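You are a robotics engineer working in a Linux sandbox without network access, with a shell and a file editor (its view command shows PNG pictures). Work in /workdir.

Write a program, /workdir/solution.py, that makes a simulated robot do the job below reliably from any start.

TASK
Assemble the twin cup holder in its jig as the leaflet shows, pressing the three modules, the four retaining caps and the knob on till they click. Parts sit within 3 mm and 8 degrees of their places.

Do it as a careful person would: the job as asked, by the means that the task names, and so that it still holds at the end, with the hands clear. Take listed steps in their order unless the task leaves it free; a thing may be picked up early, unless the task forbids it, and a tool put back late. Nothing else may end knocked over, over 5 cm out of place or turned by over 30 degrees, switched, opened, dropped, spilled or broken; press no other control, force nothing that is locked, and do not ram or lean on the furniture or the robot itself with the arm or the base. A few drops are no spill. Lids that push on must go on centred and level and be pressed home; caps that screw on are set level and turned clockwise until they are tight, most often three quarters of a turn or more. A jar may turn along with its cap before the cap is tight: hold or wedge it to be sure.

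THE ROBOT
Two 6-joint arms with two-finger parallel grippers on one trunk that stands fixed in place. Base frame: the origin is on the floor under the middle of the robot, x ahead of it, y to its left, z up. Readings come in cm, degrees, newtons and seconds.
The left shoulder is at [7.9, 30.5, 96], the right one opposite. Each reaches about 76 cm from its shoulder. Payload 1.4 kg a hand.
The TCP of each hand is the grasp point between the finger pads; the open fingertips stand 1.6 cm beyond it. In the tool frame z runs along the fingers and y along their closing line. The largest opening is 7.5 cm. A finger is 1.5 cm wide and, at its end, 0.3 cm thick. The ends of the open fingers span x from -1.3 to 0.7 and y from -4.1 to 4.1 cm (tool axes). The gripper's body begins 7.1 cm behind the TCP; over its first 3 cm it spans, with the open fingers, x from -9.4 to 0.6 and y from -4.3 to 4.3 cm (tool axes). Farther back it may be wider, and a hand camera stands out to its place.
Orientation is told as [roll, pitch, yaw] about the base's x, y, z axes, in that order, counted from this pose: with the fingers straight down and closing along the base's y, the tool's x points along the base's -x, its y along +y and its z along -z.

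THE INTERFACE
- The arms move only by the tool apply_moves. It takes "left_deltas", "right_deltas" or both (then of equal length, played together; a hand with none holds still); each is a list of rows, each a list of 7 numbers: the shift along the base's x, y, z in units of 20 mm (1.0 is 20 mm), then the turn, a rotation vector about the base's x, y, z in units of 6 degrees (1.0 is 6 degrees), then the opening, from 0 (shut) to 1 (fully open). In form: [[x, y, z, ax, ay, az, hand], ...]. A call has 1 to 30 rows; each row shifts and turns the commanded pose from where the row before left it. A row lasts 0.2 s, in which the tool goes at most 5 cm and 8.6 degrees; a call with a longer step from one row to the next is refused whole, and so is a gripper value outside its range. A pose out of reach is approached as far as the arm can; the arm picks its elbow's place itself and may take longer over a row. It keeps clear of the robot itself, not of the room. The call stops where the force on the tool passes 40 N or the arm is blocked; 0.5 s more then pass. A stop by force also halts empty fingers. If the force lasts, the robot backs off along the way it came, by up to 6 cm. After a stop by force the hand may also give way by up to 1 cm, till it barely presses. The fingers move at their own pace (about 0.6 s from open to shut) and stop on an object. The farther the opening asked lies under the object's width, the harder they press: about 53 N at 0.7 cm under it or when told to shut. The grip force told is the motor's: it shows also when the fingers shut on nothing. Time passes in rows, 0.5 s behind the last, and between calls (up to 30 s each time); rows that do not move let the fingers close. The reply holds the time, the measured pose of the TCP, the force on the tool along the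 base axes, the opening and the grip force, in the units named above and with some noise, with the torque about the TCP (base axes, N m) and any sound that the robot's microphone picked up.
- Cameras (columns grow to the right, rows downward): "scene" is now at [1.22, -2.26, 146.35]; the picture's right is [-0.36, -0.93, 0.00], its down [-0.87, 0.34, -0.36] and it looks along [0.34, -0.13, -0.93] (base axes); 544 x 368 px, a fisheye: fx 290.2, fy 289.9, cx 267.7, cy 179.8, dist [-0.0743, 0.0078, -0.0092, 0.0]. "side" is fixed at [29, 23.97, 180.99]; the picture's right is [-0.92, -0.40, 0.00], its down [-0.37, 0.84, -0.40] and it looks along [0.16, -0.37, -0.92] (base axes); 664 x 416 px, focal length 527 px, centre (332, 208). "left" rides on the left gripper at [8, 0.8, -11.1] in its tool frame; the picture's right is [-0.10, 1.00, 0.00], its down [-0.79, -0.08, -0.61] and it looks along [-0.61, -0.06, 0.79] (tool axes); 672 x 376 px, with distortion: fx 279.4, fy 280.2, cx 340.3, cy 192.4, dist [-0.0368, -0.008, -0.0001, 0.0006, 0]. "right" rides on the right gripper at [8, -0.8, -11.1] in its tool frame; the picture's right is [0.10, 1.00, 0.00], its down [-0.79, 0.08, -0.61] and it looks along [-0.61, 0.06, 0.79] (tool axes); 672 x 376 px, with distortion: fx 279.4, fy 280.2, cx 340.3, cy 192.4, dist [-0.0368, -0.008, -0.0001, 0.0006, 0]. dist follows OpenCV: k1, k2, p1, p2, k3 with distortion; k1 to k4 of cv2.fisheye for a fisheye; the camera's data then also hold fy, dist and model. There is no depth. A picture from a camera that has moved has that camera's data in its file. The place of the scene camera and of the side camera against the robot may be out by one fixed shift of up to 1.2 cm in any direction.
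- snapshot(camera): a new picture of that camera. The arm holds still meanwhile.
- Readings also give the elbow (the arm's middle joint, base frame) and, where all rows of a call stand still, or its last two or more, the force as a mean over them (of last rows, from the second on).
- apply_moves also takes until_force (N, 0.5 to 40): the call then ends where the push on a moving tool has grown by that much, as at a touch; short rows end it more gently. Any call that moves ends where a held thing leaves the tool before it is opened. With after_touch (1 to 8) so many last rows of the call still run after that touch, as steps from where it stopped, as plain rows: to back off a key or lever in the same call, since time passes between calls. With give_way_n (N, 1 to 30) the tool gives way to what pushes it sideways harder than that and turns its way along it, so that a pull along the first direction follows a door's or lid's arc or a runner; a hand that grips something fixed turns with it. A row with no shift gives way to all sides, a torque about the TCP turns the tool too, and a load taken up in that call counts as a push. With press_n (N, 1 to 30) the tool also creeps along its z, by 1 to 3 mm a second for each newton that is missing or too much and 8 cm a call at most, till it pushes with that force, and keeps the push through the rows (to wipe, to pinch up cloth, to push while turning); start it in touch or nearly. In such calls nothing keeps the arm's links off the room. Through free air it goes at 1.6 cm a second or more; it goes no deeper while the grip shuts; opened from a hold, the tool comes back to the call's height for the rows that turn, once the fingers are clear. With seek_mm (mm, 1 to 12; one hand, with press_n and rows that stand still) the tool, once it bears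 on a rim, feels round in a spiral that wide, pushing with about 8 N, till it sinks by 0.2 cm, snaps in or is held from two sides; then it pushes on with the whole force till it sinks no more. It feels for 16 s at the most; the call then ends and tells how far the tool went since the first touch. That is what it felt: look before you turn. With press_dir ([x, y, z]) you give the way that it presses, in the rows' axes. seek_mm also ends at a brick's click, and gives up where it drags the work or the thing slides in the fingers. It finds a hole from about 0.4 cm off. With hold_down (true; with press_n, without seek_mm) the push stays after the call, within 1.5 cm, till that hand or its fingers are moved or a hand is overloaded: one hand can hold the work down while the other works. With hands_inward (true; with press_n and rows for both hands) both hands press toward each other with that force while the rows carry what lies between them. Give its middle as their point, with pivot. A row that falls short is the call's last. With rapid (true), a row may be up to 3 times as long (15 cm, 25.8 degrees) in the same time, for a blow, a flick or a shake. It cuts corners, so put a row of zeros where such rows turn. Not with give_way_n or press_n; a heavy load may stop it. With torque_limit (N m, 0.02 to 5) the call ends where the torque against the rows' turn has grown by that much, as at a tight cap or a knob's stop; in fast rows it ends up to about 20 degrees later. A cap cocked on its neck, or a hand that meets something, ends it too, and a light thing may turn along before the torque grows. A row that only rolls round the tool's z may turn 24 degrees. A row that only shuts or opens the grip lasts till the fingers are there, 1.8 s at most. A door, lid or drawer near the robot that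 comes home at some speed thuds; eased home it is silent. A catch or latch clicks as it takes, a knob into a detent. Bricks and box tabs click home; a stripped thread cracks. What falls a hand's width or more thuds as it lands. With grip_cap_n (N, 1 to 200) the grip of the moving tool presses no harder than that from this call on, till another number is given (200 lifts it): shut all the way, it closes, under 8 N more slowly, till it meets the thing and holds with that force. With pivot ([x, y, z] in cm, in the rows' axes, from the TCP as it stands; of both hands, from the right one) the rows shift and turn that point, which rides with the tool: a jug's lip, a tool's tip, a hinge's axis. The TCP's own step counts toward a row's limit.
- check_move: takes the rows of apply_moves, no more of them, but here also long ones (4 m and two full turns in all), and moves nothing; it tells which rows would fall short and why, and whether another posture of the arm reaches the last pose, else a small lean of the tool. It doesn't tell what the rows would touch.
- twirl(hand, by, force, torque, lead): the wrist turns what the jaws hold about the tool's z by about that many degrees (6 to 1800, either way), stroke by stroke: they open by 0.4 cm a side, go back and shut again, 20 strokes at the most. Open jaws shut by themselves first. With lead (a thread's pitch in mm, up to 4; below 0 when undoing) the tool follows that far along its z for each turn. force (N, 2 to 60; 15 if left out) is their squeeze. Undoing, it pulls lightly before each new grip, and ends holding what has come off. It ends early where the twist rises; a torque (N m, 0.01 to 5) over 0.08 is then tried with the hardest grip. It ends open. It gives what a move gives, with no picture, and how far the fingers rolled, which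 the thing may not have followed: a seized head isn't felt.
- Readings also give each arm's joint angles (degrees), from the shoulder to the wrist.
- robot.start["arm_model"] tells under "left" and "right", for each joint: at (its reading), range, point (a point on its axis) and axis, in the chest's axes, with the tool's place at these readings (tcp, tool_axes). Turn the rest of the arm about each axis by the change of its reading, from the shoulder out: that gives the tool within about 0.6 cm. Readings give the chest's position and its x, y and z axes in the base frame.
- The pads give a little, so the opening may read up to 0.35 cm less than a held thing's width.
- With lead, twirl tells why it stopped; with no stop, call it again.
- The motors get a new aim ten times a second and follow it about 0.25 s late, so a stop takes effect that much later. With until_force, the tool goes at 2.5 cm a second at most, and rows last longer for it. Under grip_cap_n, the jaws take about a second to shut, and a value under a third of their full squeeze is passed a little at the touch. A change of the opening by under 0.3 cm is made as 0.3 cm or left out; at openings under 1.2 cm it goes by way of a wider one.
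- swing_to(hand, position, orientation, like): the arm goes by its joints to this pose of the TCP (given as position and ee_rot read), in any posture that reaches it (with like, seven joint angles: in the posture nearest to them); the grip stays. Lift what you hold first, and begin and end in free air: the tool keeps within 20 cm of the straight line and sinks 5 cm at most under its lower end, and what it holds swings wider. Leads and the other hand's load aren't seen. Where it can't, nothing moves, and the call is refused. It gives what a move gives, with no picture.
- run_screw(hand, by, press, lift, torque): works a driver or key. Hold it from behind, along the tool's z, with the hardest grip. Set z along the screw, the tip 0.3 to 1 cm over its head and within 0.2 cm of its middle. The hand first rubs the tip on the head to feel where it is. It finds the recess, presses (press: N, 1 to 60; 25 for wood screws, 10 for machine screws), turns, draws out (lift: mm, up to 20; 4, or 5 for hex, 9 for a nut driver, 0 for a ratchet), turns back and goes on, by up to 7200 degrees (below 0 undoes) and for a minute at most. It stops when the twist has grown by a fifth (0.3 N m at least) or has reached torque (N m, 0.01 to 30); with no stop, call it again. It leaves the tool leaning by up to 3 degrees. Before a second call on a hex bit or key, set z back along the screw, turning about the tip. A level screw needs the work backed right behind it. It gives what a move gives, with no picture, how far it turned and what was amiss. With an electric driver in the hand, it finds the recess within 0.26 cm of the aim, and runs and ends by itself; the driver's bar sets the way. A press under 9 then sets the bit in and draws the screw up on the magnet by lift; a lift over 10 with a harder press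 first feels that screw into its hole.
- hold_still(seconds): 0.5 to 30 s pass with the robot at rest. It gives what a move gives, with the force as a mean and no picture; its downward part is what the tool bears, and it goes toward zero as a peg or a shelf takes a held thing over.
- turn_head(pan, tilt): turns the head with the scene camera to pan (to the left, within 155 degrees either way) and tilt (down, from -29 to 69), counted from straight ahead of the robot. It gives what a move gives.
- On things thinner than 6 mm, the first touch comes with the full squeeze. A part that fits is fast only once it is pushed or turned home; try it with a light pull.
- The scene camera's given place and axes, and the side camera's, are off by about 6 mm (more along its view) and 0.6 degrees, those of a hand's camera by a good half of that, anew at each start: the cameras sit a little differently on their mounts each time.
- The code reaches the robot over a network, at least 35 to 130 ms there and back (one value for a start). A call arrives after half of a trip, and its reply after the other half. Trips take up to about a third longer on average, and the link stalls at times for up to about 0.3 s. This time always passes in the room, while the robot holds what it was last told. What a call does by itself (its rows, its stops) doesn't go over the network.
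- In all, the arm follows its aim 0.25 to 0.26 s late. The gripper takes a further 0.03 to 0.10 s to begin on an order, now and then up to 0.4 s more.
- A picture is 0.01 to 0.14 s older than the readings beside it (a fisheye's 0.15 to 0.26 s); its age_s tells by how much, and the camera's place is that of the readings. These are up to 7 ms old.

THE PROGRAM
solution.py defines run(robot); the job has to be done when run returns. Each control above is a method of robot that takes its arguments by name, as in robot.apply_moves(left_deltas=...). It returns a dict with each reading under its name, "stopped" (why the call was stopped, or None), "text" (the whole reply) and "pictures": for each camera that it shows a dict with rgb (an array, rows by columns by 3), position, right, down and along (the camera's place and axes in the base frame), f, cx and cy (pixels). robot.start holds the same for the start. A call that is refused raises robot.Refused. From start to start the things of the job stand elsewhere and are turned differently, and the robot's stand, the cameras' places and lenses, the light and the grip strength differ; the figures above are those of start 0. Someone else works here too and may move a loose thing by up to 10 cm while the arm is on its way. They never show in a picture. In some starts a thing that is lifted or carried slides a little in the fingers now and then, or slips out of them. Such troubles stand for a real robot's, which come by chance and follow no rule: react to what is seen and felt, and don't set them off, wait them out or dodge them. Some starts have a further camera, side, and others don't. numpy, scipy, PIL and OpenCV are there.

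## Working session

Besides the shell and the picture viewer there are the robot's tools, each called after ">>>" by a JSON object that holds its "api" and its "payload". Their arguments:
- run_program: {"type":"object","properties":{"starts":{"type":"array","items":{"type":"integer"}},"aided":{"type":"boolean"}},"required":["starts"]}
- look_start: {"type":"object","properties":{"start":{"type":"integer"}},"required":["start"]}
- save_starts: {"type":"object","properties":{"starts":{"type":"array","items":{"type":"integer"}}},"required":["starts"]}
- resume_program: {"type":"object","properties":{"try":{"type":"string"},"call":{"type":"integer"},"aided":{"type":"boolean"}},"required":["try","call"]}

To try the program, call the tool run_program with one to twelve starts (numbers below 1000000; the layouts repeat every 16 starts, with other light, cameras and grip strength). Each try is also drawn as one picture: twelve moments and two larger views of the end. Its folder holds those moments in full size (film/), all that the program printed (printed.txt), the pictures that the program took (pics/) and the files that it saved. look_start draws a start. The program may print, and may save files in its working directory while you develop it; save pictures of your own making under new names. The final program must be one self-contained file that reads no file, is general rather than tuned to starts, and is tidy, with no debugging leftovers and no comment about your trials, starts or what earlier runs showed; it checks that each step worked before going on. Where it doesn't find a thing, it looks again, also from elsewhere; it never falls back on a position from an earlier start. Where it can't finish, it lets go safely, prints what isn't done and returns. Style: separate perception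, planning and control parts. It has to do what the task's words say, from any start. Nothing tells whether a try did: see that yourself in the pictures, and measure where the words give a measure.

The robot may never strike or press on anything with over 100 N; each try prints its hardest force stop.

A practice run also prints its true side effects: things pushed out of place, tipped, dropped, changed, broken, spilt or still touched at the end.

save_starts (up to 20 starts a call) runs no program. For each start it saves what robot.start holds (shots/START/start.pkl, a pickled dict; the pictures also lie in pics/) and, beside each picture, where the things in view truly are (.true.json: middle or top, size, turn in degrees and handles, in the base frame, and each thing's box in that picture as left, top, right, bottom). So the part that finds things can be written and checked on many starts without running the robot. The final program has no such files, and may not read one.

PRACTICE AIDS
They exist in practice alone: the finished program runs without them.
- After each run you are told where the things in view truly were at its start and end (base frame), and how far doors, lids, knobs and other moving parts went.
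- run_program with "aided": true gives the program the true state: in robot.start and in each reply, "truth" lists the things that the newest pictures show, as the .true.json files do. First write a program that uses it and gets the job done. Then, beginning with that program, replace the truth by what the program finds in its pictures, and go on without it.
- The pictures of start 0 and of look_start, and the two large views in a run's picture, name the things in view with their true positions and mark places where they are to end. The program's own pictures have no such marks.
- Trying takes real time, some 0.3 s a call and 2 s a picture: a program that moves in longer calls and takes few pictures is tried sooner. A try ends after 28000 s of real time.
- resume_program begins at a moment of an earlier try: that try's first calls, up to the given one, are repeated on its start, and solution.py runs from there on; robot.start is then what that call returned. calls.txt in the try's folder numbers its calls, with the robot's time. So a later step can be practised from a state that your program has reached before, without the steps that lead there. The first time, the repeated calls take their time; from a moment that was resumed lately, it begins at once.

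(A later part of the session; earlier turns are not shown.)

```bash
cd /workdir/dev; cat src/55_world.py src/57_watch.py src/58_survey.py src/72_hands.py
```

```text
# ======================================================================================
# Perception: what is known of the job
# ======================================================================================

@dataclass(eq=False)
class Part:
    kind: Kind
    pose: np.ndarray
    certainty: float = 0.0  # how sure it is which way round it lies, from 0 to 1
    place: int = None       # the index of its place in the housing, once it is there
    setbacks: int = 0
    stuck: bool = False     # whether it sits in its place but has to come out again

    @property
    def middle(self):
        return carry(self.pose, self.kind.shape.centre)

    @property
    def aloft(self):
        """Whether it lies on or in the housing rather than on the table."""
        return carry(self.pose, self.kind.shape.vertices)[:, 2].min() > TABLE_Z + 0.6


class World:
    """The housing's pose and the parts found so far."""

    def __init__(self, housing):
        self.housing, self.parts = housing, []
        self.failures = []      # (hand, tool pose) pairs from which something went wrong
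        self.phantoms = []      # places where a part was thought to lie, but wasn't found

    def bodies(self, without=None):
        return [(HOUSING, self.housing)] + [(p.kind.shape, p.pose) for p in self.parts if p is not without]

    def fitted(self, without=None):
        """The parts in the housing that may hide some of its top face."""
        return [(p.kind.shape, p.pose) for p in self.parts
                if p.place is not None and p is not without and p.kind.name != "mat"]

    def fixed(self):
        return [(HOUSING, self.housing), *self.fitted()]

    def cover(self, without=None):
        """The bezel, once it is fitted."""
        return next((p for p in self.parts if p.kind.name == "bezel" and p.place is not None and p is not without), None)

    def top_level(self):
        return self.cover().pose[2, 3] + self.cover().kind.height if self.cover() else HOUSING_TOP

    def shelves(self):
        """The middle and the reach of each level face of the housing on which a dropped part may lie."""
        wells = [(carry(self.housing, (x, 0, height - WELL_DEPTH)), WELL_RADIUS)
                 for x in (-WELL_X, WELL_X) for height in (0, KINDS["mat"].height)]
        return wells + [(np.r_[self.housing[:2, 3], self.top_level() + height], 12.0) for height in (0, 0.8)]

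    def bears(self, kind, where):
        """Whether a part at that pose would rest on the housing or on what is fitted, neither sunk nor afloat."""
        points = carry(where, kind.shape.skin)
        free = np.min([shape.distance(carry(inverse(there), points)) for shape, there in self.fixed()], 0)
        return free.min() < 0.7 and (free < -0.6).mean() < 0.05

    def loose(self, kind=None):
        return [p for p in self.parts if p.place is None and kind in (None, p.kind)]

    def room(self, points):
        """How far points lie within this job's stretch of the bench, as seen from above."""
        x, y, _ = carry(inverse(self.housing), points).T
        outside = [np.max([x0 - x, x - x1, y0 - y, y - y1], 0) for x0, x1, y0, y1, _ in FURNITURE]
        return np.min([y - BENCH_FRONT, BENCH_BACK - y, *outside], 0)

    def into_leaflet(self, points):
        """How far points reach into the space that the leaflet may take up."""
        left, right, foot, lean = LEAFLET_ZONE
        x, y, z = np.moveaxis(carry(inverse(self.housing), points), -1, 0)
        behind = y + 1.0 - foot - (z + HOUSING_TOP - TABLE_Z) * np.tan(lean * DEG)
        return np.maximum(np.min([behind, x - left, right - x], 0), 0)

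    def in_jig(self, point):
        return (np.abs(carry(inverse(self.housing), point)[:2]) < np.add(JIG_PLATE, 0.2)).all()

    def missing(self, kind):
        return len(kind.places) - sum(part.kind is kind for part in self.parts)

    def free_places(self, kind):
        taken = {p.place for p in self.parts if p.kind is kind}
        return [k for k in range(len(kind.places)) if k not in taken]

    def place_under(self, part):
        """The index of the free place in which a loose part sits, home or not, else None."""
        for place in self.free_places(part.kind):
            goal = self.housing @ part.kind.places[place]
            step = part.pose[:3, 3] - goal[:3, 3]
            if norm(step[:2]) < 0.4 and step[2] < part.kind.entry - 0.2 and turn_between(part.kind, part.pose, goal) < 15:
                return place
        return None


# ======================================================================================
# Perception: looking with a hand's camera
# ======================================================================================

@dataclass
class Hold:
    """A part in a hand, and its pose in the tool frame."""
    arm: "Arm"
    part: Part
    pose: np.ndarray
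    width: float

    def __post_init__(self):
        self.first = self.pose

    def allows(self, where):
        """Whether the part can have slid to that pose in the fingers."""
        slide = gap(where @ inverse(self.first) @ shift(*PAD), shift(*PAD))
        return norm(slide[:3]) < 2.0 and (norm(slide[3:]) < 15 or not self.part.kind.flat)

    @property
    def now(self):
        return self.arm.tool @ self.pose

    @property
    def firm(self):
        return not self.arm.grip and self.arm.width > 0.5 * self.width


def most_like(kind, found, expected):
    """Of the poses that are alike for the part, the one nearest to the expected pose."""
    if not kind.folds:
        swing = np.cross(expected[:3, 2], found[:3, 2])
        return pose(turn(unit(swing) * np.arctan2(norm(swing), expected[:3, 2] @ found[:3, 2]) / DEG)
                    @ expected[:3, :3], found[:3, 3]) if expected[:3, 2] @ found[:3, 2] > -0.9 else found
    alike = found @ kind.symmetries
    return alike[np.einsum("sij,ij->s", alike[:, :3, :3], expected[:3, :3]).argmax()]


class Watcher:
    """Keeps the world, the holds and the calibrations in step with what the hands' cameras show."""

    def __init__(self, world):
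        self.world = world

    def anchor(self, arm, picture, hiders=(), without=None, doubt=0.3):
        """Places the arm and its picture against the housing, or against the bezel once that covers it."""
        world = self.world
        cover = world.cover(without)
        hiders = list(hiders) + [body for body in world.fitted(without) if body[0] is not KINDS["bezel"].shape]
        shape, truth = (cover.kind.shape, cover.pose) if cover else (HOUSING, world.housing)
        if len(edges_in_view(picture, shape, truth)) < 150 or unit(picture.pose[:3, 3] - truth[:3, 3])[2] < 0.15:
            return False
        if cover:
            starts = truth, Finder(picture).aligned(cover.kind, truth, 1.0)[1]
            fit = max((fit_edges(picture, shape, start, spread(0.6, 1.0), hiders) for start in starts),
                      key=lambda f: f.support)
        else:
            fit = fit_housing(picture, truth, doubt, hiders)
        log('  anchor', dump('anchor', picture, ('bezel' if cover else 'H', fit.pose)), fit.support, fit.count, gap(fit.pose, truth))  #dbg
        foreseen = norm(gap(fit.pose, truth)[:3]) < 0.5
        glimpse = foreseen and fit.count > 50 and fit.support > 0.75
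        if not glimpse and (fit.count < 100 or fit.support < (0.45 if cover else 0.5 if foreseen else 0.65)):
            return False
        arm.calibration.learn(arm.q, arm.trend, picture, fit, truth)
        arm.place(picture)
        return True

    def in_hand(self, hold, picture, loose=1.0):
        """Refines a hold, and tells whether the picture shows the part in it."""
        tool, kind = hold.arm.tool, hold.part.kind
        finder, pinch = Finder(picture, [(HOUSING, self.world.housing)]), carry(tool, PAD)
        ray, about_pinch = unit(pinch - picture.pose[:3, 3]), lever(pinch - hold.now[:3, 3])

        def prior(shifts, turns, depth):
            """One view tells little of the depth, so that is held close to what it was."""
            along_ray = np.r_[ray, 0, 0, 0] / depth
            return about_pinch.T @ (spread(shifts, turns, tool[:3, :3]) + np.outer(along_ray, along_ray)) @ about_pinch

        turns = np.array((2, 3, 2) if kind.flat else (0.15, 0.15, 0.15))
        best = finder.judge(kind, hold.now, prior(np.array([0.15, 0.03, 0.15]) * loose, turns * loose, 0.02), 0.35).fit
        if best.support < (0.6 if kind.name == "bezel" else 0.7) and (kind.flat or loose > 1):
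            closing, up = tool[:3, 1], hold.now[:3, 2]
            if kind.flat:
                frame = pose(np.array([unit(np.cross(closing, up)), closing, up]).T, pinch)
                doubt = np.array([0.5, 0.05, 0.12, 4, 4, 1.3]) * min(loose, 1)
                slipped = finder.scattered(kind.shape, hold.now, frame, doubt, prior((0.4, 0.05, 0.4), (4, 5, 4), 0.3))
            else:
                slack = prior((0.3, 0.03, 0.3), 1.5 * turns, 0.02)
                slipped = max((finder.judge(kind, shift(*slide * np.cross(ray, closing)) @ hold.now, slack, 0.35).fit
                               for slide in (-0.9, -0.45, 0.45, 0.9)), key=lambda f: f.support * min(f.count, best.count + 20))
            log('  slipped', best.support, slipped.support)  #dbg
            if slipped.merit(best.count) > max(best.support + (0.08 if kind.flat else 0.15), 0.5):
                best = slipped
        found = inverse(tool) @ most_like(kind, best.pose, hold.now)
        log('  held', dump('held', picture, (kind.name, best.pose)), best.support, best.count, gap(found, hold.pose))  #dbg
        shown = best.support > (0.45 if kind.flat else 0.35) and hold.allows(found)
        if shown:
            hold.pose = found
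        return shown

    def over_housing(self, hold, loose=0.5, doubt=0.3):
        """Looks at the housing and the held part together, and tells of each whether it shows."""
        picture = hold.arm.look()
        anchored = self.anchor(hold.arm, picture, [(hold.part.kind.shape, hold.now)], hold.part, doubt)
        return anchored, self.in_hand(hold, picture, loose)

    def resting(self, hold, level):
        """Settles how far from the camera a held part is, while it rests on a surface of that level."""
        if self.over_housing(hold)[0]:
            ray = unit(hold.now[:3, 3] - carry(hold.arm.tool, hold.arm.calibration.camera()[:3, 3]))
            along = (level - hold.now[2, 3]) / min(ray[2], -0.25)
            log('  resting', along, ray[2])  #dbg
            if abs(along) < 1.2:
                hold.pose = inverse(hold.arm.tool) @ shift(*ray * along) @ hold.now

    @staticmethod
    def _believe(part, sighting, picture):
        """Takes in a sighting of a loose part. A two-faced part is turned round only on the stronger evidence."""
        kind, where = part.kind, sighting.on_table(picture.pose[:3, 3])
        if kind.two_faced:
            axis = 1 if kind.flat else 2
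            opposed = where[:3, axis] @ part.pose[:3, axis] < -0.5
            lead = part.certainty + sighting.margin * (-1 if opposed else 1)
            where = other_way(kind, where) if opposed and lead > 0 else where
            part.certainty = min(abs(lead), 1.0)
        elif kind.stud:
            part.certainty = 0.3 if sighting.score > 0.65 else part.certainty * (turn_between(kind, where, part.pose) < 45)
        part.pose = settled(kind, most_like(kind, where, part.pose))

    @staticmethod
    def _ground(arm, picture, sighting):
        """Corrects the arm's height by a part that is seen to rest on the table."""
        before, doubt = picture.pose, np.r_[sighting.depth_doubt(picture.pose[:3, 3]), 0, 0, 0]
        unsure = np.diag([3, 3, 0.03, 20, 20, 20]) ** 2 + np.outer(doubt, doubt)
        arm.calibration.learn(arm.q, arm.trend, picture, sighting.fit, settled(sighting.kind, sighting.fit.pose), unsure)
        arm.place(picture)
        sighting.fit.pose = picture.pose @ inverse(before) @ sighting.fit.pose

    def locate(self, arm, part):
        """Finds a loose part anew near where it should lie, and its neighbours with it."""
        world, kind, picture = self.world, part.kind, arm.look()
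        anchored = self.anchor(arm, picture, [(p.kind.shape, p.pose) for p in world.loose()])
        finder, others = Finder(picture, world.bodies(part)), [p for p in world.parts if p is not part]
        if part.aloft:
            sighting = finder.nearby(kind, part.pose)
            log('  locate aloft', kind.name, dump('locate', picture, (kind.name, sighting.fit.pose)), sighting.fit.support, gap(sighting.fit.pose, part.pose))  #dbg
            part.pose = most_like(kind, sighting.fit.pose, part.pose)
            return sighting.sound
        found = [finder.on_table(kind, [part.pose, finder.aligned(kind, part.pose, 1.5)[1]]),
                 *finder.find(kind, part.middle, 3.0)]
        if kind.stud and part.certainty >= 0.2 and abs(part.pose[2, 2]) < 0.5:
            found[0].score += 0.2       # seen from above, the flanks of one that lies on its side barely show
        if max(s.score for s in found) < 0.7:
            found += finder.find(kind, part.middle, 4.0, tumbled=True)
        best = max((s for s in found if not any(overlap(kind, s.fit.pose, p) for p in others)),
                   key=lambda s: s.score, default=None)
        if best: log('  locate', kind.name, dump('locate', picture, (kind.name, best.fit.pose)), 'A' * anchored, best.score, best.margin, part.certainty, gap(most_like(kind, best.fit.pose, part.pose), part.pose))  #dbg
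        if best is None or best.score < 0.5:
            return False
        if not anchored:
            self._ground(arm, picture, best)
        drift = shift(*best.middle - part.middle)
        self._believe(part, best, picture)
        for other in world.loose():
            if other is not part and not other.aloft and norm(other.middle - part.middle) < 9 + other.kind.shape.radius:
                finder.hiders = world.bodies(other)
                sighting = finder.on_table(other.kind, [other.pose, drift @ other.pose], reach=0.6)
                if sighting.score > 0.65 and norm(sighting.middle - other.middle) < 2:
                    self._believe(other, sighting, picture)
        return True

    def in_place(self, arm, part, place):
        """The step from its place of a part that shows there, else None."""
        picture, kind = arm.look(), part.kind
        self.anchor(arm, picture, [(kind.shape, part.pose)], part)
        goal = most_like(kind, self.world.housing @ kind.places[place], part.pose)
        finder = Finder(picture, [(HOUSING, self.world.housing), *self.world.fitted(part)])
        prior = spread((0.15, 0.15, 0.5), (2, 2, 3)) if kind.flat else spread((0.04, 0.04, 0.5), 1.0)
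        best = max((finder.judge(kind, lifted(goal, height), prior, 0.2)
                    for height in np.arange(0, min(kind.entry, 1.7) + 0.1, 0.4)), key=lambda s: s.fit.support)
        step = gap(most_like(kind, best.fit.pose, goal), goal)
        log('  placed', dump('placed', picture, (kind.name, best.fit.pose)), best.score, best.fit.support, best.fit.count, step)  #dbg
        return step if best.sound and norm(step[:2]) < 0.4 and step[2] > -0.6 else None


# ======================================================================================
# Perception: the survey of the bench
# ======================================================================================

def overlap(kind, where, part):
    """Whether a part of that kind, at that pose, would lie within a known part or be that part itself."""
    if kind is part.kind and norm(carry(where, kind.shape.centre) - part.middle) < 2.0:
        return True
    points = carry(inverse(part.pose) @ where, kind.shape.skin - 0.1 * kind.shape.skin_normals)
    return (part.kind.shape.distance(points) < 0.15).mean() > 0.2


class Survey:
    """Finds loose parts on the table in several pictures, each taken of one spot of the bench."""

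    REACH = 11.5

    def __init__(self, world):
        self.world, self.views = world, []

    def add(self, picture, spot):
        self.views.append((Finder(picture, self.world.fixed()), spot))

    def _sightings(self, kind, tumbled):
        return [s for finder, spot in self.views for s in finder.find(kind, spot, self.REACH, tumbled)
                if self.world.room(s.middle) > -0.3 and not self.world.in_jig(s.middle)]

    @staticmethod
    def _at_rest(sighting):
        return settled(sighting.kind, sighting.fit.pose)

    def _merit(self, sighting):
        """How well the best placed pictures bear out a sighting; less, if one there came to nothing before."""
        kind, scores = sighting.kind, [sighting.score]
        near = sorted((finder for finder, _ in self.views), key=lambda finder: norm(finder.eye - sighting.middle))
        for finder in near:
            if len(scores) < 4 and finder.sees(kind, sighting.fit.pose):
                scores.append(finder.judge(kind, sighting.fit.pose, spread((1, 1, 0.2), (0.5, 0.5, 5)), 0.8).score)
        merit = np.mean(sorted(scores)[-3:]) * (0.85 + 0.05 * min(len(scores), 3))
        refuted = sum(norm(place - sighting.middle) < 2.0 for place in self.world.phantoms)
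        return min(merit, 0.4 + (merit - 0.4) / 2 ** refuted)

    def candidates(self, kind, tumbled=False):
        """The separate sightings of a kind that other pictures bear out, the best first."""
        sightings = sorted(self._sightings(kind, tumbled),
                           key=lambda s: s.distance / 150 - s.score - 0.2 * min(s.margin, 0.3))
        separate = []
        for sighting in sightings:
            if all(norm(sighting.middle - s.middle) > 1.0 + 0.5 * kind.shape.radius for s in separate):
                separate.append(sighting)
        for sighting in separate:
            sighting.score = self._merit(sighting)
        return sorted(separate, key=lambda s: -s.score)

    def complete(self, kind, tumbled=False, floor=0.4):
        """Adds the missing parts of a kind to the world, as far as the pictures show them."""
        world = self.world
        if world.missing(kind):
            for sighting in self.candidates(kind, tumbled):
                log('  cand', kind.name, sighting.score, sighting.margin, carry(inverse(world.housing), sighting.middle), any(overlap(kind, sighting.fit.pose, part) for part in world.parts))  #dbg
                if world.missing(kind) and sighting.score > floor and not any(
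                        overlap(kind, sighting.fit.pose, part) for part in world.parts):
                    world.parts.append(Part(kind, self._at_rest(sighting), min(sighting.margin, 0.3)))
        return not world.missing(kind)


class HousingSurvey(Survey):
    """Finds loose parts that have come to lie on or in the housing."""

    def _sightings(self, kind, tumbled):
        world = self.world
        places = [world.housing @ kind.places[place] for place in world.free_places(kind)]
        return [s for finder, _ in self.views for s in finder.find_aloft(kind, places, world.shelves())
                if world.bears(kind, s.fit.pose)]

    @staticmethod
    def _at_rest(sighting):
        return sighting.fit.pose


# ======================================================================================
# Control: both arms, and looking about
# ======================================================================================

class Hands:
    """Moves the two arms over the bench, one at a time."""

    def __init__(self, arms, world):
        self.arms, self.world = arms, world

    @property
    def clicks(self):
        return sum(arm.clicks for arm in self.arms.values())

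    def space(self, without=None):
        return Space(self.world, {hand: arm.calibration for hand, arm in self.arms.items()}, without)

    def _go(self, arm, tool, hold=None):
        load = carry(hold.pose, hold.part.kind.shape.skin[::5]) if hold else np.zeros((0, 3))
        arm.calibration.local = np.eye(4)
        arm.glide(transit(self.space(hold and hold.part), arm.hand, arm.tool, tool, max(arm.width, arm.grip), load),
                  free=True)

    def park(self, but=None):
        for arm in self.arms.values():
            if arm is not but and norm(arm.tool[:3, 3] - PARK[arm.hand][:3, 3]) > 5:
                self._go(arm, PARK[arm.hand])

    def travel(self, arm, tool, hold=None, opening=None):
        """Brings one hand to a pose, with the other out of its way."""
        self.park(but=arm)
        arm.grip = arm.grip if opening is None else opening
        self._go(arm, tool, hold)

    def face(self, point, distance, bearing=0.0, lean=0.0, hands=HANDS):
        """Brings a hand's camera to look at a point; gives that arm, or None if none can."""
        space, options = self.space(), []
        for hand in hands:
            cost, tool = viewpoint(space, hand, point, distance, bearing, lean)
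            options.append((cost + norm(self.arms[hand].tool[:3, 3] - point) / 15, hand, tool))
        cost, hand, tool = min(options, key=lambda option: option[0])
        if cost >= NEVER:
            return None
        try:
            self.travel(self.arms[hand], tool, opening=MAX_OPENING)
        except Halted:
            self.world.failures.append((hand, tool))
            return None
        return self.arms[hand]


def find_housing(robot, arms):
    """The housing's pose. Each arm whose camera shows it gets its first calibration from that."""
    pictures = {camera: Picture(data) for camera, data in robot.start["pictures"].items()}
    for hand, arm in arms.items():
        arm.place(pictures[hand])
        pictures[hand].cover_hand(arm.tool, arm.width)
    for pan in (0, -30, 30, -15, None):
        fits = {camera: fit for camera, picture in pictures.items() if (fit := discover_housing(picture))}
        if fits:
            break
        if pan is None:
            raise Impasse("the housing is nowhere to be seen")
        robot.turn_head(pan=pan, tilt=60)
        for arm in arms.values():
            arm.glide([arm.calibration.readings(pose(attitude(pan - 20 * SIDE[arm.hand], 20), PARK[arm.hand][:3, 3]))])
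        pictures = {hand: arm.look() for hand, arm in arms.items()}
        pictures["scene"] = Picture(robot.snapshot(camera="scene")["pictures"]["scene"])
    housing = agreed_housing(fits)
    for hand, arm in arms.items():
        if hand in fits and norm(fits[hand].pose[:3, 3] - housing[:3, 3]) < 8:
            arm.calibration.learn(arm.q, arm.trend, pictures[hand], fits[hand], housing)
    return housing


class Scout:
    """Looks about with the hands' cameras, to calibrate the arms and to find the parts."""

    HOUSING_VIEWS = ((30, 0, 10), (22, 60, 5), (22, 0, 35), (22, -60, 5), (26, 30, 20), (26, -30, 20), (34, 0, 25))
    SPOTS = [(x, y) for k, y in enumerate((-10, 6, 21)) for x in (-36, -21, -6, 9, 24)[::(-1) ** k]]

    def __init__(self, hands, watcher):
        self.hands, self.watcher, self.world = hands, watcher, hands.world

    def calibrate(self, hand):
        good = 0
        for view in self.HOUSING_VIEWS:
            arm = self.hands.face(self.world.housing[:3, 3], *view, hands=[hand])
            good += bool(arm) and self.watcher.anchor(arm, arm.look(), doubt=1.0 if arm.calibration.views else 2.5)
            if good == 4:
                return
        if good < 2:
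            raise Impasse(f"the {hand} hand's camera can't make out the housing")

    def _photograph(self, survey, spot, distance, bearing=0.0, lean=0.0, hands=HANDS):
        arm = self.hands.face(spot, distance, bearing, lean, hands)
        if arm:
            picture = arm.look()
            self.watcher.anchor(arm, picture)
            survey.add(picture, spot)

    def sweep(self, offset=(0, 0), bearing=0.0, first=False):
        """Pictures of the whole bench, each spot taken by the nearer hand."""
        survey = Survey(self.world)
        spots = [carry(self.world.housing, (x + offset[0], y + offset[1], TABLE_Z - HOUSING_TOP)) for x, y in self.SPOTS]
        for hand in HANDS:
            if first:
                self.calibrate(hand)
            for spot in spots:
                if hand == min(HANDS, key=lambda h: norm(spot - BASE[h])):
                    self._photograph(survey, spot, 33, bearing, hands=[hand])
        return survey

    def take_stock(self):
        """Calibrates the arms and finds the parts."""
        survey = self.sweep(first=True)
        if not all([survey.complete(kind) for kind in LARGEST_FIRST]):
            survey.views += self.sweep((5, -4), 30).views
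            for kind in LARGEST_FIRST:
                survey.complete(kind)

    def _search_housing(self, kind, place, floor):
        """Looks for a missing part on and in the housing, above all near a place."""
        survey, middle = HousingSurvey(self.world), self.world.housing[:3, 3]
        spot = middle + np.clip((place - middle) * (1, 1, 0), -5, 5)
        for bearing, lean in ((0, 0), (60, -10), (-60, -10)):
            self._photograph(survey, spot, 24, bearing, lean)
        return survey.complete(kind, True, floor)

    def search(self, kind, place=None):
        """Looks for a missing part: about the place where it was last, on the housing, then over the whole bench."""
        survey, housing = Survey(self.world), self.world.housing
        for bearing in () if place is None else (0, 60, -60):
            self._photograph(survey, np.r_[place[:2], TABLE_Z], 30, bearing)
            for other in LARGEST_FIRST:
                survey.complete(other, True, 0.6)
            if not self.world.missing(kind):
                return
        over = place is not None and (np.abs(carry(inverse(housing), place)[:2]) < (14, 8)).all()
        if over and self._search_housing(kind, place, 0.7):
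            return
        for offset, bearing, floor, aloft in (((0, 0), -30, 0.55, 0.7), ((5, -4), 30, 0.4, 0.38)):
            survey.views += self.sweep(offset, bearing).views
            if survey.complete(kind, True, floor) or self._search_housing(kind, housing[:3, 3], aloft):
                return

    def inspect(self, part):
        """Looks at a part from several sides, till it is clear which way round it lies."""
        for bearing in (0, 70, -70):
            if part.certainty < 0.2 and (arm := self.hands.face(part.middle, 20, bearing, 20)):
                self.watcher.locate(arm, part)
        part.certainty = max(part.certainty, 0.2)
```

```bash
cd /workdir/dev; cat src/80_fit.py src/62_grasps.py; cat sm.py
```

```text
# ======================================================================================
# Control: fitting a held part
# ======================================================================================

DOWN = -Z_AXIS
CLICK_FORCES = (10, 18, 24, 29, 33, 37, 41)


class Fitter:
    """Brings a held part into its place. The arm is soft, so the housing's walls can guide the part."""

    INSET = 0.25
    # For parts that go in level: how well they are aimed, and how deep they are once they have found their way.
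    LEVEL = {"mat": (0.15, 0.6), "ring": (0.08, 0.3), "bezel": (0.06, 0.5), "cap": (0.06, 0.3), "knob": (0.06, 0.3),
             "dimmer": (0.06, 0.35), "lamp": (0.06, 0.35), "charger": (0.06, 0.35)}
    # The attempts in which a part goes in corner first.
    TILTED = {"grip finger": range(6), "ring": (0, 1, 3, 4), "dimmer": (2, 5), "lamp": (2, 5), "charger": (2, 5)}

    def __init__(self, hold, move, hands, watcher):
        self.hold, self.arm, self.kind = hold, hold.arm, hold.part.kind
        self.hands, self.watcher, self.space = hands, watcher, hands.space(hold.part)
        self.goal, self.release = move.goal, move.release
        self.mouth, self.clicks = lifted(self.goal, self.kind.entry), hands.clicks

    @property
    def clicked(self):
        return self.kind.clicks and self.hands.clicks > self.clicks

    def offset(self, point=(0, 0, 0)):
        """Where a point of the part is, in the part's axes, from where it is as the part enters."""
        return carry(inverse(self.mouth) @ self.hold.now, point) - point

    def above(self, more=0.0):
        """The tool's pose with the part clear over its place."""
        return lifted(self.mouth, 0.9 + more) @ inverse(self.hold.pose)

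    def _close_in(self):
        """Comes down from well above the place, once the housing and the part have shown together."""
        for aside, more in ((0, 3), (0, 6), (6, 4), (-6, 4)):
            stand = shift(*aside * self.watcher.world.housing[:3, 1]) @ self.above(more)
            if self.space.cost(self.arm.hand, stand[None], lift=0.0)[0] >= NEVER:
                continue
            self.hands.travel(self.arm, stand, self.hold)
            anchored, held = self.watcher.over_housing(self.hold, 1.5, 0.8)
            if self.kind.flat and not held:
                raise Setback(f"a {self.kind.name} does not sit in the fingers as it should")
            if anchored:
                if self.space.collides(self.arm.hand, self.above()):
                    raise Setback(f"a {self.kind.name} has slid too far in the fingers")
                self.arm.slide(self.above(2.0 * bool(aside)))
                return
        raise Setback("the housing can't be made out")

    def _hover(self, landing, point, height, tolerance):
        """Brings the part to where the shoulder alone will lower it to a pose."""
        held = self.hold.pose @ shift(*point)
        start = self.arm.arc(landing @ inverse(self.hold.pose), held[:3, 3], height) @ held
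        return self.arm.trim(held, start, tolerance)

    def _touch(self, point, depth, force=1.0):
        """Lowers the part till a point of it is so deep, or till it rests on something."""
        on_tool = carry(self.hold.pose, point)
        self.arm.lower(on_tool, self.offset(point)[2] + depth, force)
        if self.offset(point)[2] > 0.05 - depth / 2:
            self.arm.lower(on_tool, self.offset(point)[2] + depth, force + 1.2)

    def _sink(self, force):
        """Pushes the part straight down to where it is let go."""
        arm, now = self.arm, self.hold.now
        end = lifted(self.goal, self.release - 0.1)
        tools = straight(now, end, 0.45) @ inverse(self.hold.pose)
        arm.push(arm.readings_for(tools), [force * DOWN] * len(tools), self.hold.pose[:3, 3])

    def _sound(self):
        """Rests the part on the housing beside its place: one camera alone can't tell how far away it is."""
        level, point = self.watcher.world.top_level(), self.hold.pose[:3, 3]
        spot = plan_sounding(self.space, self.hold, self.goal, level)
        if spot is not None:
            high = self.above()[2, 3]
            self.arm.slide(lifted(spot, self.mouth[2, 3] + 0.9 - level) @ inverse(self.hold.pose), 0.15)
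            self._hover(spot, np.zeros(3), 0.8, 0.2)
            self.arm.lower(point, self.hold.now[2, 3] - level + 0.2, 2.0)
            self.watcher.resting(self.hold, level)
            self.arm.slide(lifted(self.arm.tool, high - self.arm.tool[2, 3]), 0.2)
            self.arm.slide(self.above(), 0.15)

    def _corners(self):
        """The corners that may go first, those best that the arm reaches with ease, by the fingers and in view."""
        def drawback(signs):
            tool = self.mouth @ self.kind.tilted(signs) @ inverse(self.hold.pose)
            favoured = tool[:3, 0] @ self.mouth[:3, :2] + carry(inverse(self.hold.pose), PAD)[:2] * self.kind.flat
            return self.space.posture_cost(self.arm.hand, tool)[0] - favoured @ signs
        ranked = sorted(self.kind.corners, key=drawback)
        return [np.array(signs) for signs in ranked[:2] if drawback(signs) < drawback(ranked[0]) + 8]

    def _corner_first(self, signs):
        """Dips one corner of the tilted part into the pocket, slides it against the walls and rights it."""
        arm, way, corner = self.arm, np.r_[signs, 0.0], self.kind.corner(signs)
        dip, weight = (0.4, 0.3) if self.kind.flat else (0.15, 1.0)

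        def at(height, share, inset=0.0):
            return self.mouth @ shift(*(height * Z_AXIS - inset * way)) @ self.kind.tilted(signs, share)

        self._hover(at(0.05 - dip, 1, self.INSET), corner, 0.4 + dip, 0.12)
        log(' hover', signs, self.offset(corner) * (*signs, 1))  #dbg
        self._touch(corner, dip)
        inside = -self.offset(corner)[:2] * signs
        log(' touch', self.offset(corner) * (*signs, 1))  #dbg
        if inside.min() < 0.03 or inside.max() > 0.55:
            return
        point, push = carry(self.hold.pose, corner), self.mouth[:3, :3] @ unit(way)
        for force in (2.3, 3.3, 4.3):
            step = arm.wrist_step(point, self.mouth[:3, :2] @ (signs * (inside + 0.03)) + 0.1 * weight * DOWN)
            step[[1, 5]] = max(step[1], 0.05), 0
            forces = np.outer((1.5, 1.5, 2, 2.5), weight * DOWN) + np.outer((0.5, 0.9, 1, 1), force * push)
            arm.push([arm.q + step] * 4, forces, point, 0)
            inside = -self.offset(corner)[:2] * signs
            log(' bias', force, self.offset(corner) * (*signs, 1))  #dbg
            if inside.max() < 0:
                break
        if inside.min() < -0.7:
            return
        heights = self.offset(corner)[2] - weight * np.array([0.03, 0.08, 0.15, 0.25, 0.4])
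        poses = np.array([at(height, share) for height, share in zip(heights, (0.8, 0.6, 0.4, 0.2, 0))])
        arm.push(arm.readings_for(poses @ inverse(self.hold.pose)),
                 3 * weight * DOWN + np.outer((1, 1, 0.9, 0.6, 0.2), min(force, 3) * push), point, 0)
        log(' right', self.offset())  #dbg
        self._sink(1 + 2 * weight)
        log(' sunk', self.offset())  #dbg

    def _level(self, aside):
        """Lowers the level part, aimed so far aside, and stirs it if it comes to rest too high."""
        origin, (tolerance, deep) = np.zeros(3), self.LEVEL[self.kind.name]
        self._hover(self.mouth @ shift(*aside), origin, 0.35, tolerance)
        log(' hover', self.offset())  #dbg
        self._touch(origin, deep + 0.1)
        log(' touch', self.offset())  #dbg
        for radius in (0.15, 0.25):
            if self.offset()[2] > -deep:
                self.arm.stir(self.hold.pose[:3, 3], radius, 1.5, 0.5 * (self.kind.shape.radius > 6))
                log(' stir', self.offset())  #dbg
        if 0.2 + self.release - self.kind.entry < self.offset()[2] < -deep:
            self._sink(2.0)
            log(' sunk', self.offset())  #dbg

    def _seen_inside(self):
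        """Whether the picture shows the part within its place."""
        self.arm.relax()
        self.watcher.over_housing(self.hold)
        offset = self.offset()
        log(' seen', offset)  #dbg
        return norm(offset[:2]) < (0.7 if offset[2] < -1.2 else 0.35) and offset[2] < -min(0.3, 0.5 * self.kind.entry)

    def _astride(self):
        """Whether a cap or the knob has got past the tip of its post. A hard push would flick it off the tip."""
        if self.offset()[2] > -0.52 and not self.arm.press(self.hold.pose[:3, 3], CLICK_FORCES[:1]):
            self.watcher.over_housing(self.hold)
            log(' astride', self.offset())  #dbg
        return self.clicked or self.offset()[2] < -0.52

    def insert(self):
        """Tries till the part has gone in, and brings it down to where it may be let go."""
        self._close_in()
        aside = np.zeros(2)
        for attempt in range(6):
            self.watcher.over_housing(self.hold)
            if not self.kind.flat and attempt % 3 == 0:
                self._sound()
                self.watcher.over_housing(self.hold)
            if attempt in self.TILTED.get(self.kind.name, ()):
                corners = self._corners()
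                self._corner_first(corners[attempt % len(corners)])
            else:
                self._level(aside)
            seen = self._seen_inside()
            seen = self.clicked or (seen and (not self.kind.stud or self._astride()))
            log('ATTEMPT', self.kind.name, attempt, 'tilt' if attempt in self.TILTED.get(self.kind.name, ()) else 'level', seen)  #dbg
            if seen:
                if self.offset()[2] > 0.7 + self.release - self.kind.entry and not self.clicked:
                    self._sink(2.0)
                    log(' resunk', self.offset())  #dbg
                return
            aside = -0.1 * unit(self.offset()[:2])
            self.arm.slide(self.above(), 0.2)
        raise Setback(f"a {self.kind.name} won't go into its place")
# ======================================================================================
# Planning: grasps and regrasps
# ======================================================================================

ANGLE_STEP = 5.0
OPENING_MARGIN, RELEASE_MARGIN = 1.2, 0.7
MOVE_COST = 5.0
HOVER = 4.5      # how far over a grasp the hand stops to look


class Grasps:
    """Tool poses in a part's frame: each of its grips, from either side, at every angle about the closing line."""

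    def __init__(self, kind):
        angles = np.arange(0, 360, ANGLE_STEP)
        poses = []
        for grip, side in itertools.product(kind.grips, (1, -1)):
            ahead = unit(np.cross(side * grip.axis, X_AXIS if grip.axis[2] > 0.9 else -Z_AXIS))
            frame = np.array([ahead, side * grip.axis, np.cross(ahead, side * grip.axis)]).T
            poses.append(pose(frame @ rot(1, angles), grip.point) @ shift(*-PAD))
        self.poses = np.concatenate(poses)
        self.widths, self.costs = (np.repeat(values, 2 * len(angles)) for values in
                                   zip(*((grip.width, grip.cost) for grip in kind.grips)))
        if kind.flat:
            self.poses[:, 2, 3] += 0.06 - finger_points(self.poses, self.widths)[..., 2].min(1)
        free = kind.shape.distance(finger_points(self.poses, self.widths + 0.4)).min(1)
        self.costs = self.costs + NEVER * (free < -0.03)

    @staticmethod
    def turned(values, steps):
        """For each grasp, the value of the grasp that lies so many angle steps on."""
        count = round(360 / ANGLE_STEP)
        by_angle = values.reshape(*values.shape[:-1], values.shape[-1] // count, count)
        return np.roll(by_angle, -steps, -1).reshape(values.shape)


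GRASPS = {kind: Grasps(kind) for kind in KINDS.values()}


@dataclass
class Move:
    """One pick and place: the tool's pose in the part's frame, and the pose that the part is brought to."""
    hand: str
    grasp: np.ndarray
    width: float
    goal: np.ndarray
    cost: float
    place: int = None       # the index of the place in the housing; None for a stop on the table
    release: float = 0.0    # how far above its place it has to be let go
    drag: np.ndarray = None     # the fingers' way, if they don't grip the part but draw it over the table
    hooked: bool = False        # whether they draw it by a hole rather than by friction


def pinched(held, grasp):
    """A part's pose in the tool frame once the closing jaws have centred it and turned it into line."""
    pinch, axis = carry(inverse(held), PAD), grasp[:3, 1]
    pinch = pinch - axis * ((pinch - carry(grasp, PAD)) @ axis)
    swing = np.cross(held[:3, :3] @ axis, Y_AXIS)
    axes = turn(unit(swing) * np.arcsin(norm(swing)) / DEG) @ held[:3, :3]
    return pose(axes, PAD - axes @ pinch)


def lean_of(tools):
    return np.arccos(np.clip(-tools[..., 2, 2], -1, 1)) / DEG


class Router:
    """Finds the cheapest way for a part into the housing, with stops on the table to take it anew."""

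    def __init__(self, kind, space, world):
        self.kind, self.space, self.world, self.grasps = kind, space, world, GRASPS[kind]

    def _rate(self, poses, margin, extra):
        """Costs by part pose, hand and grasp, and for each the best of the part's like turns.

        The fingers count if it is given by what margin they open.
        """
        turns, grasps, costs = self.kind.symmetries, self.grasps.poses, self.grasps.costs
        total = np.full((len(poses), len(HANDS), len(grasps), len(turns)), NEVER, np.float32)
        ups = np.einsum("sj,kji->ski", poses[:, 2, :3], turns[:, :3, :3])
        level = np.abs(ups @ grasps[:, :3, 1].T) < 0.4
        s, k, g = np.nonzero(level & (ups @ grasps[:, :3, 2].T < -0.4) & (costs < NEVER))
        parts = (poses[:, None] @ turns)[s, k]
        tools = parts @ grasps[g]
        for h, hand in enumerate(HANDS):
            cost = self.space.cost(hand, tools, margin and self.grasps.widths[g] + margin) + costs[g]
            cost[cost < NEVER] += extra(hand, tools[cost < NEVER], parts[cost < NEVER])
            total[s, h, g, k] = cost
        return total.min(-1), total.argmin(-1)

    def _on_table(self, poses, alone=False):
        def extra(_hand, tools, _parts):
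            lowest = carry(tools, FINGER_CLOUD[:10] * (1, 0, 1))[..., 2].min(-1)
            blind = self.space.blind(lifted(tools, HOVER), carry(tools, PAD))
            return (lean_of(tools) / 60) ** 2 + 5 * blind + NEVER * (alone & (lowest < TABLE_Z - 0.06))
        return self._rate(poses, None if alone else OPENING_MARGIN, extra)

    def _fitting(self, start):
        """The best cost of fitting the part by hand and grasp, and a function that gives that move."""
        grasps, heights = self.grasps, np.arange(0, self.kind.spare + 0.01, 0.5)
        options = list(itertools.product(self.world.free_places(self.kind), heights))
        poses = np.array([self.world.housing @ lifted(self.kind.places[place], height) for place, height in options])

        def extra(hand, tools, parts):
            tilted = [self.space.posture_cost(hand, parts @ self.kind.tilted(signs) @ inverse(parts) @ tools)[0]
                      for signs in self.kind.corners]
            upright = ((lean_of(tools) - 12) / 8.5) ** 2 + (np.maximum(tools[:, 2, 0] * 10, 0) / 4) ** 2
            bend = self.space.posture_cost(hand, tools)[1][:, 2] - ELBOW_STRAIGHT
            return upright + np.min(tilted or [0], axis=0) + (np.maximum(45 - bend, 0) / 6) ** 2

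        cost, turns = self._rate(poses, RELEASE_MARGIN, extra)
        cost += (0.6 * np.array(options)[:, 1] + 0.1 * norm(poses[:, :2, 3] - start[:2, 3], axis=1))[:, None, None]
        best = cost.argmin(0)

        def move(h, g, grasp, total):
            place, height = options[best[h, g]]
            goal = self.world.housing @ self.kind.places[place] @ self.kind.symmetries[turns[best[h, g], h, g]]
            return Move(HANDS[h], grasp, grasps.widths[g], goal @ grasps.poses[g] @ inverse(grasp), total, place, height)
        return cost.min(0), move

    def _stops(self, rests):
        """Poses at which the part can be set down, on a few free spots that suit the one hand, the other or both."""
        kind, relief = self.kind, self.space.relief
        grid = np.stack(np.meshgrid(np.arange(28, 66, 1.0), np.arange(-55, 40, 1.0), [0.0]), -1).reshape(-1, 3)
        width = np.ptp(kind.shape.vertices[:, 1]) / 2 if kind.shape.radius > 3 else kind.shape.radius
        spare = np.minimum(relief.open_ground(grid), self.world.room(grid) - 0.5) - width
        grid, spare, spots = grid[spare > 1.1], spare[spare > 1.1], []
        left, right = (np.abs(norm(grid[:, :2] - BASE[hand][:2], axis=1) - 40) for hand in HANDS)
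        merit = 1.5 * np.minimum(spare, 3.5) - np.abs(grid[:, 1] - self.world.housing[1, 3]) / 15
        for strain in (np.maximum(left, right), left, right) * 3 if len(grid) else ():
            apart = np.min([norm(grid - spot, axis=1) for spot in spots], axis=0) if spots else 0
            spots.append(grid[np.argmax(merit - strain / 2 + np.minimum(apart, 8))])
        poses = [kind.lying(rest, kind.yaws(rest, 15.0), spot) for rest in rests for spot in spots]
        poses = np.concatenate(poses) if poses else np.zeros((0, 4, 4))
        points = carry(poses, kind.shape.skin[::7])
        inside = self.world.room(points.reshape(-1, 3)).reshape(points.shape[:2]) > 1.2
        return poses[(inside & (relief.height(points, Relief.WIDE) < TABLE_Z + 0.1)).all(1)]

    def _via_stops(self, start, fitting):
        """Stops on the table, and by stop, hand and grasp the cost of going on by way of it."""
        grasps, kind = self.grasps, self.kind
        rest = int(np.argmin([start[2, :3] @ down for down in kind.downs]))
        sideways = [k for k, down in enumerate(kind.downs) if not down[2]][:1] * bool(kind.downs[rest][2] > 0)
        stops = self._stops({0, rest, *sideways})
        taking, turns = self._on_table(stops, alone=True)
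        most = 0 if kind.flat else 3 if kind.stud else 2        # angle steps by which it may lean as it is set down
        tilts = range(-most, most + 1)
        setting = np.array([Grasps.turned(taking, tilt) + 0.4 * tilt ** 2 for tilt in tilts])
        tilt, setting = np.array(tilts)[setting.argmin(0)], setting.min(0)
        onward = fitting
        for _ in range(4):
            via = MOVE_COST + setting + (taking + onward).min((1, 2), keepdims=True, initial=NEVER)
            onward = np.minimum(fitting, via.min(0, initial=NEVER))

        def move(h, g, grasp, total):
            s = via[:, h, g].argmin()
            like = Grasps.turned(np.arange(len(grasps.poses)), tilt[s, h, g])[g]
            tool = stops[s] @ kind.symmetries[turns[s, h, like]] @ grasps.poses[like]
            goal = tool @ inverse(grasp)
            goal = lifted(goal, TABLE_Z - carry(goal, kind.shape.vertices)[:, 2].min())
            return Move(HANDS[h], grasp, grasps.widths[g], goal, total)
        return via.min(0, initial=NEVER), move

    def ease(self, poses):
        """For each pose, the cost of the best grasp of the part there."""
        return self._on_table(poses)[0].min((1, 2))

    def first_move(self, start):
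        """The first move of the best way from a pose to one of the free places."""
        grasps = self.grasps
        taking, turns = (values[0] for values in self._on_table(start[None]))
        ways = [self._fitting(start)]
        if (taking + ways[0][0]).min() > taking.min() + ways[0][0].min() + MOVE_COST:
            ways.append(self._via_stops(start, ways[0][0]))
        onward, move = min(ways, key=lambda way: (taking + way[0]).min())
        h, g = np.unravel_index((taking + onward).argmin(), taking.shape)
        return move(h, g, self.kind.symmetries[turns[h, g]] @ grasps.poses[g], (taking + onward)[h, g])


"""python sm.py RUN: one-line-per-start summary"""
import sys,glob,re
for d in sorted(glob.glob(f'/workdir/runs/{sys.argv[1]}_*')):
    out=[]; att=0; plans=0
    for l in open(d+'/out.txt'):
        w=l.split()
        if len(w)<2: continue
        if w[1]=='plan': plans+=1
        if w[1]=='ATTEMPT': att+=1
        if w[1]=='DONE': out.append(f'{w[2][:2]}{plans}/{att}'); att=plans=0
        if w[1]=='SETBACK': out.append(f'<{w[0]} '+re.sub(r'.*\(.(.*).\)',r'\1',l.strip())[:44]+'>')
        if w[1]=='HALT': out.append(f'<{w[0]} HALT {" ".join(w[2:5])}>')
        if w[1] in('CRASH','END','REFUSED'): out.append(w[1]+w[0])
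    print(d.split('/')[-1],*out)
```

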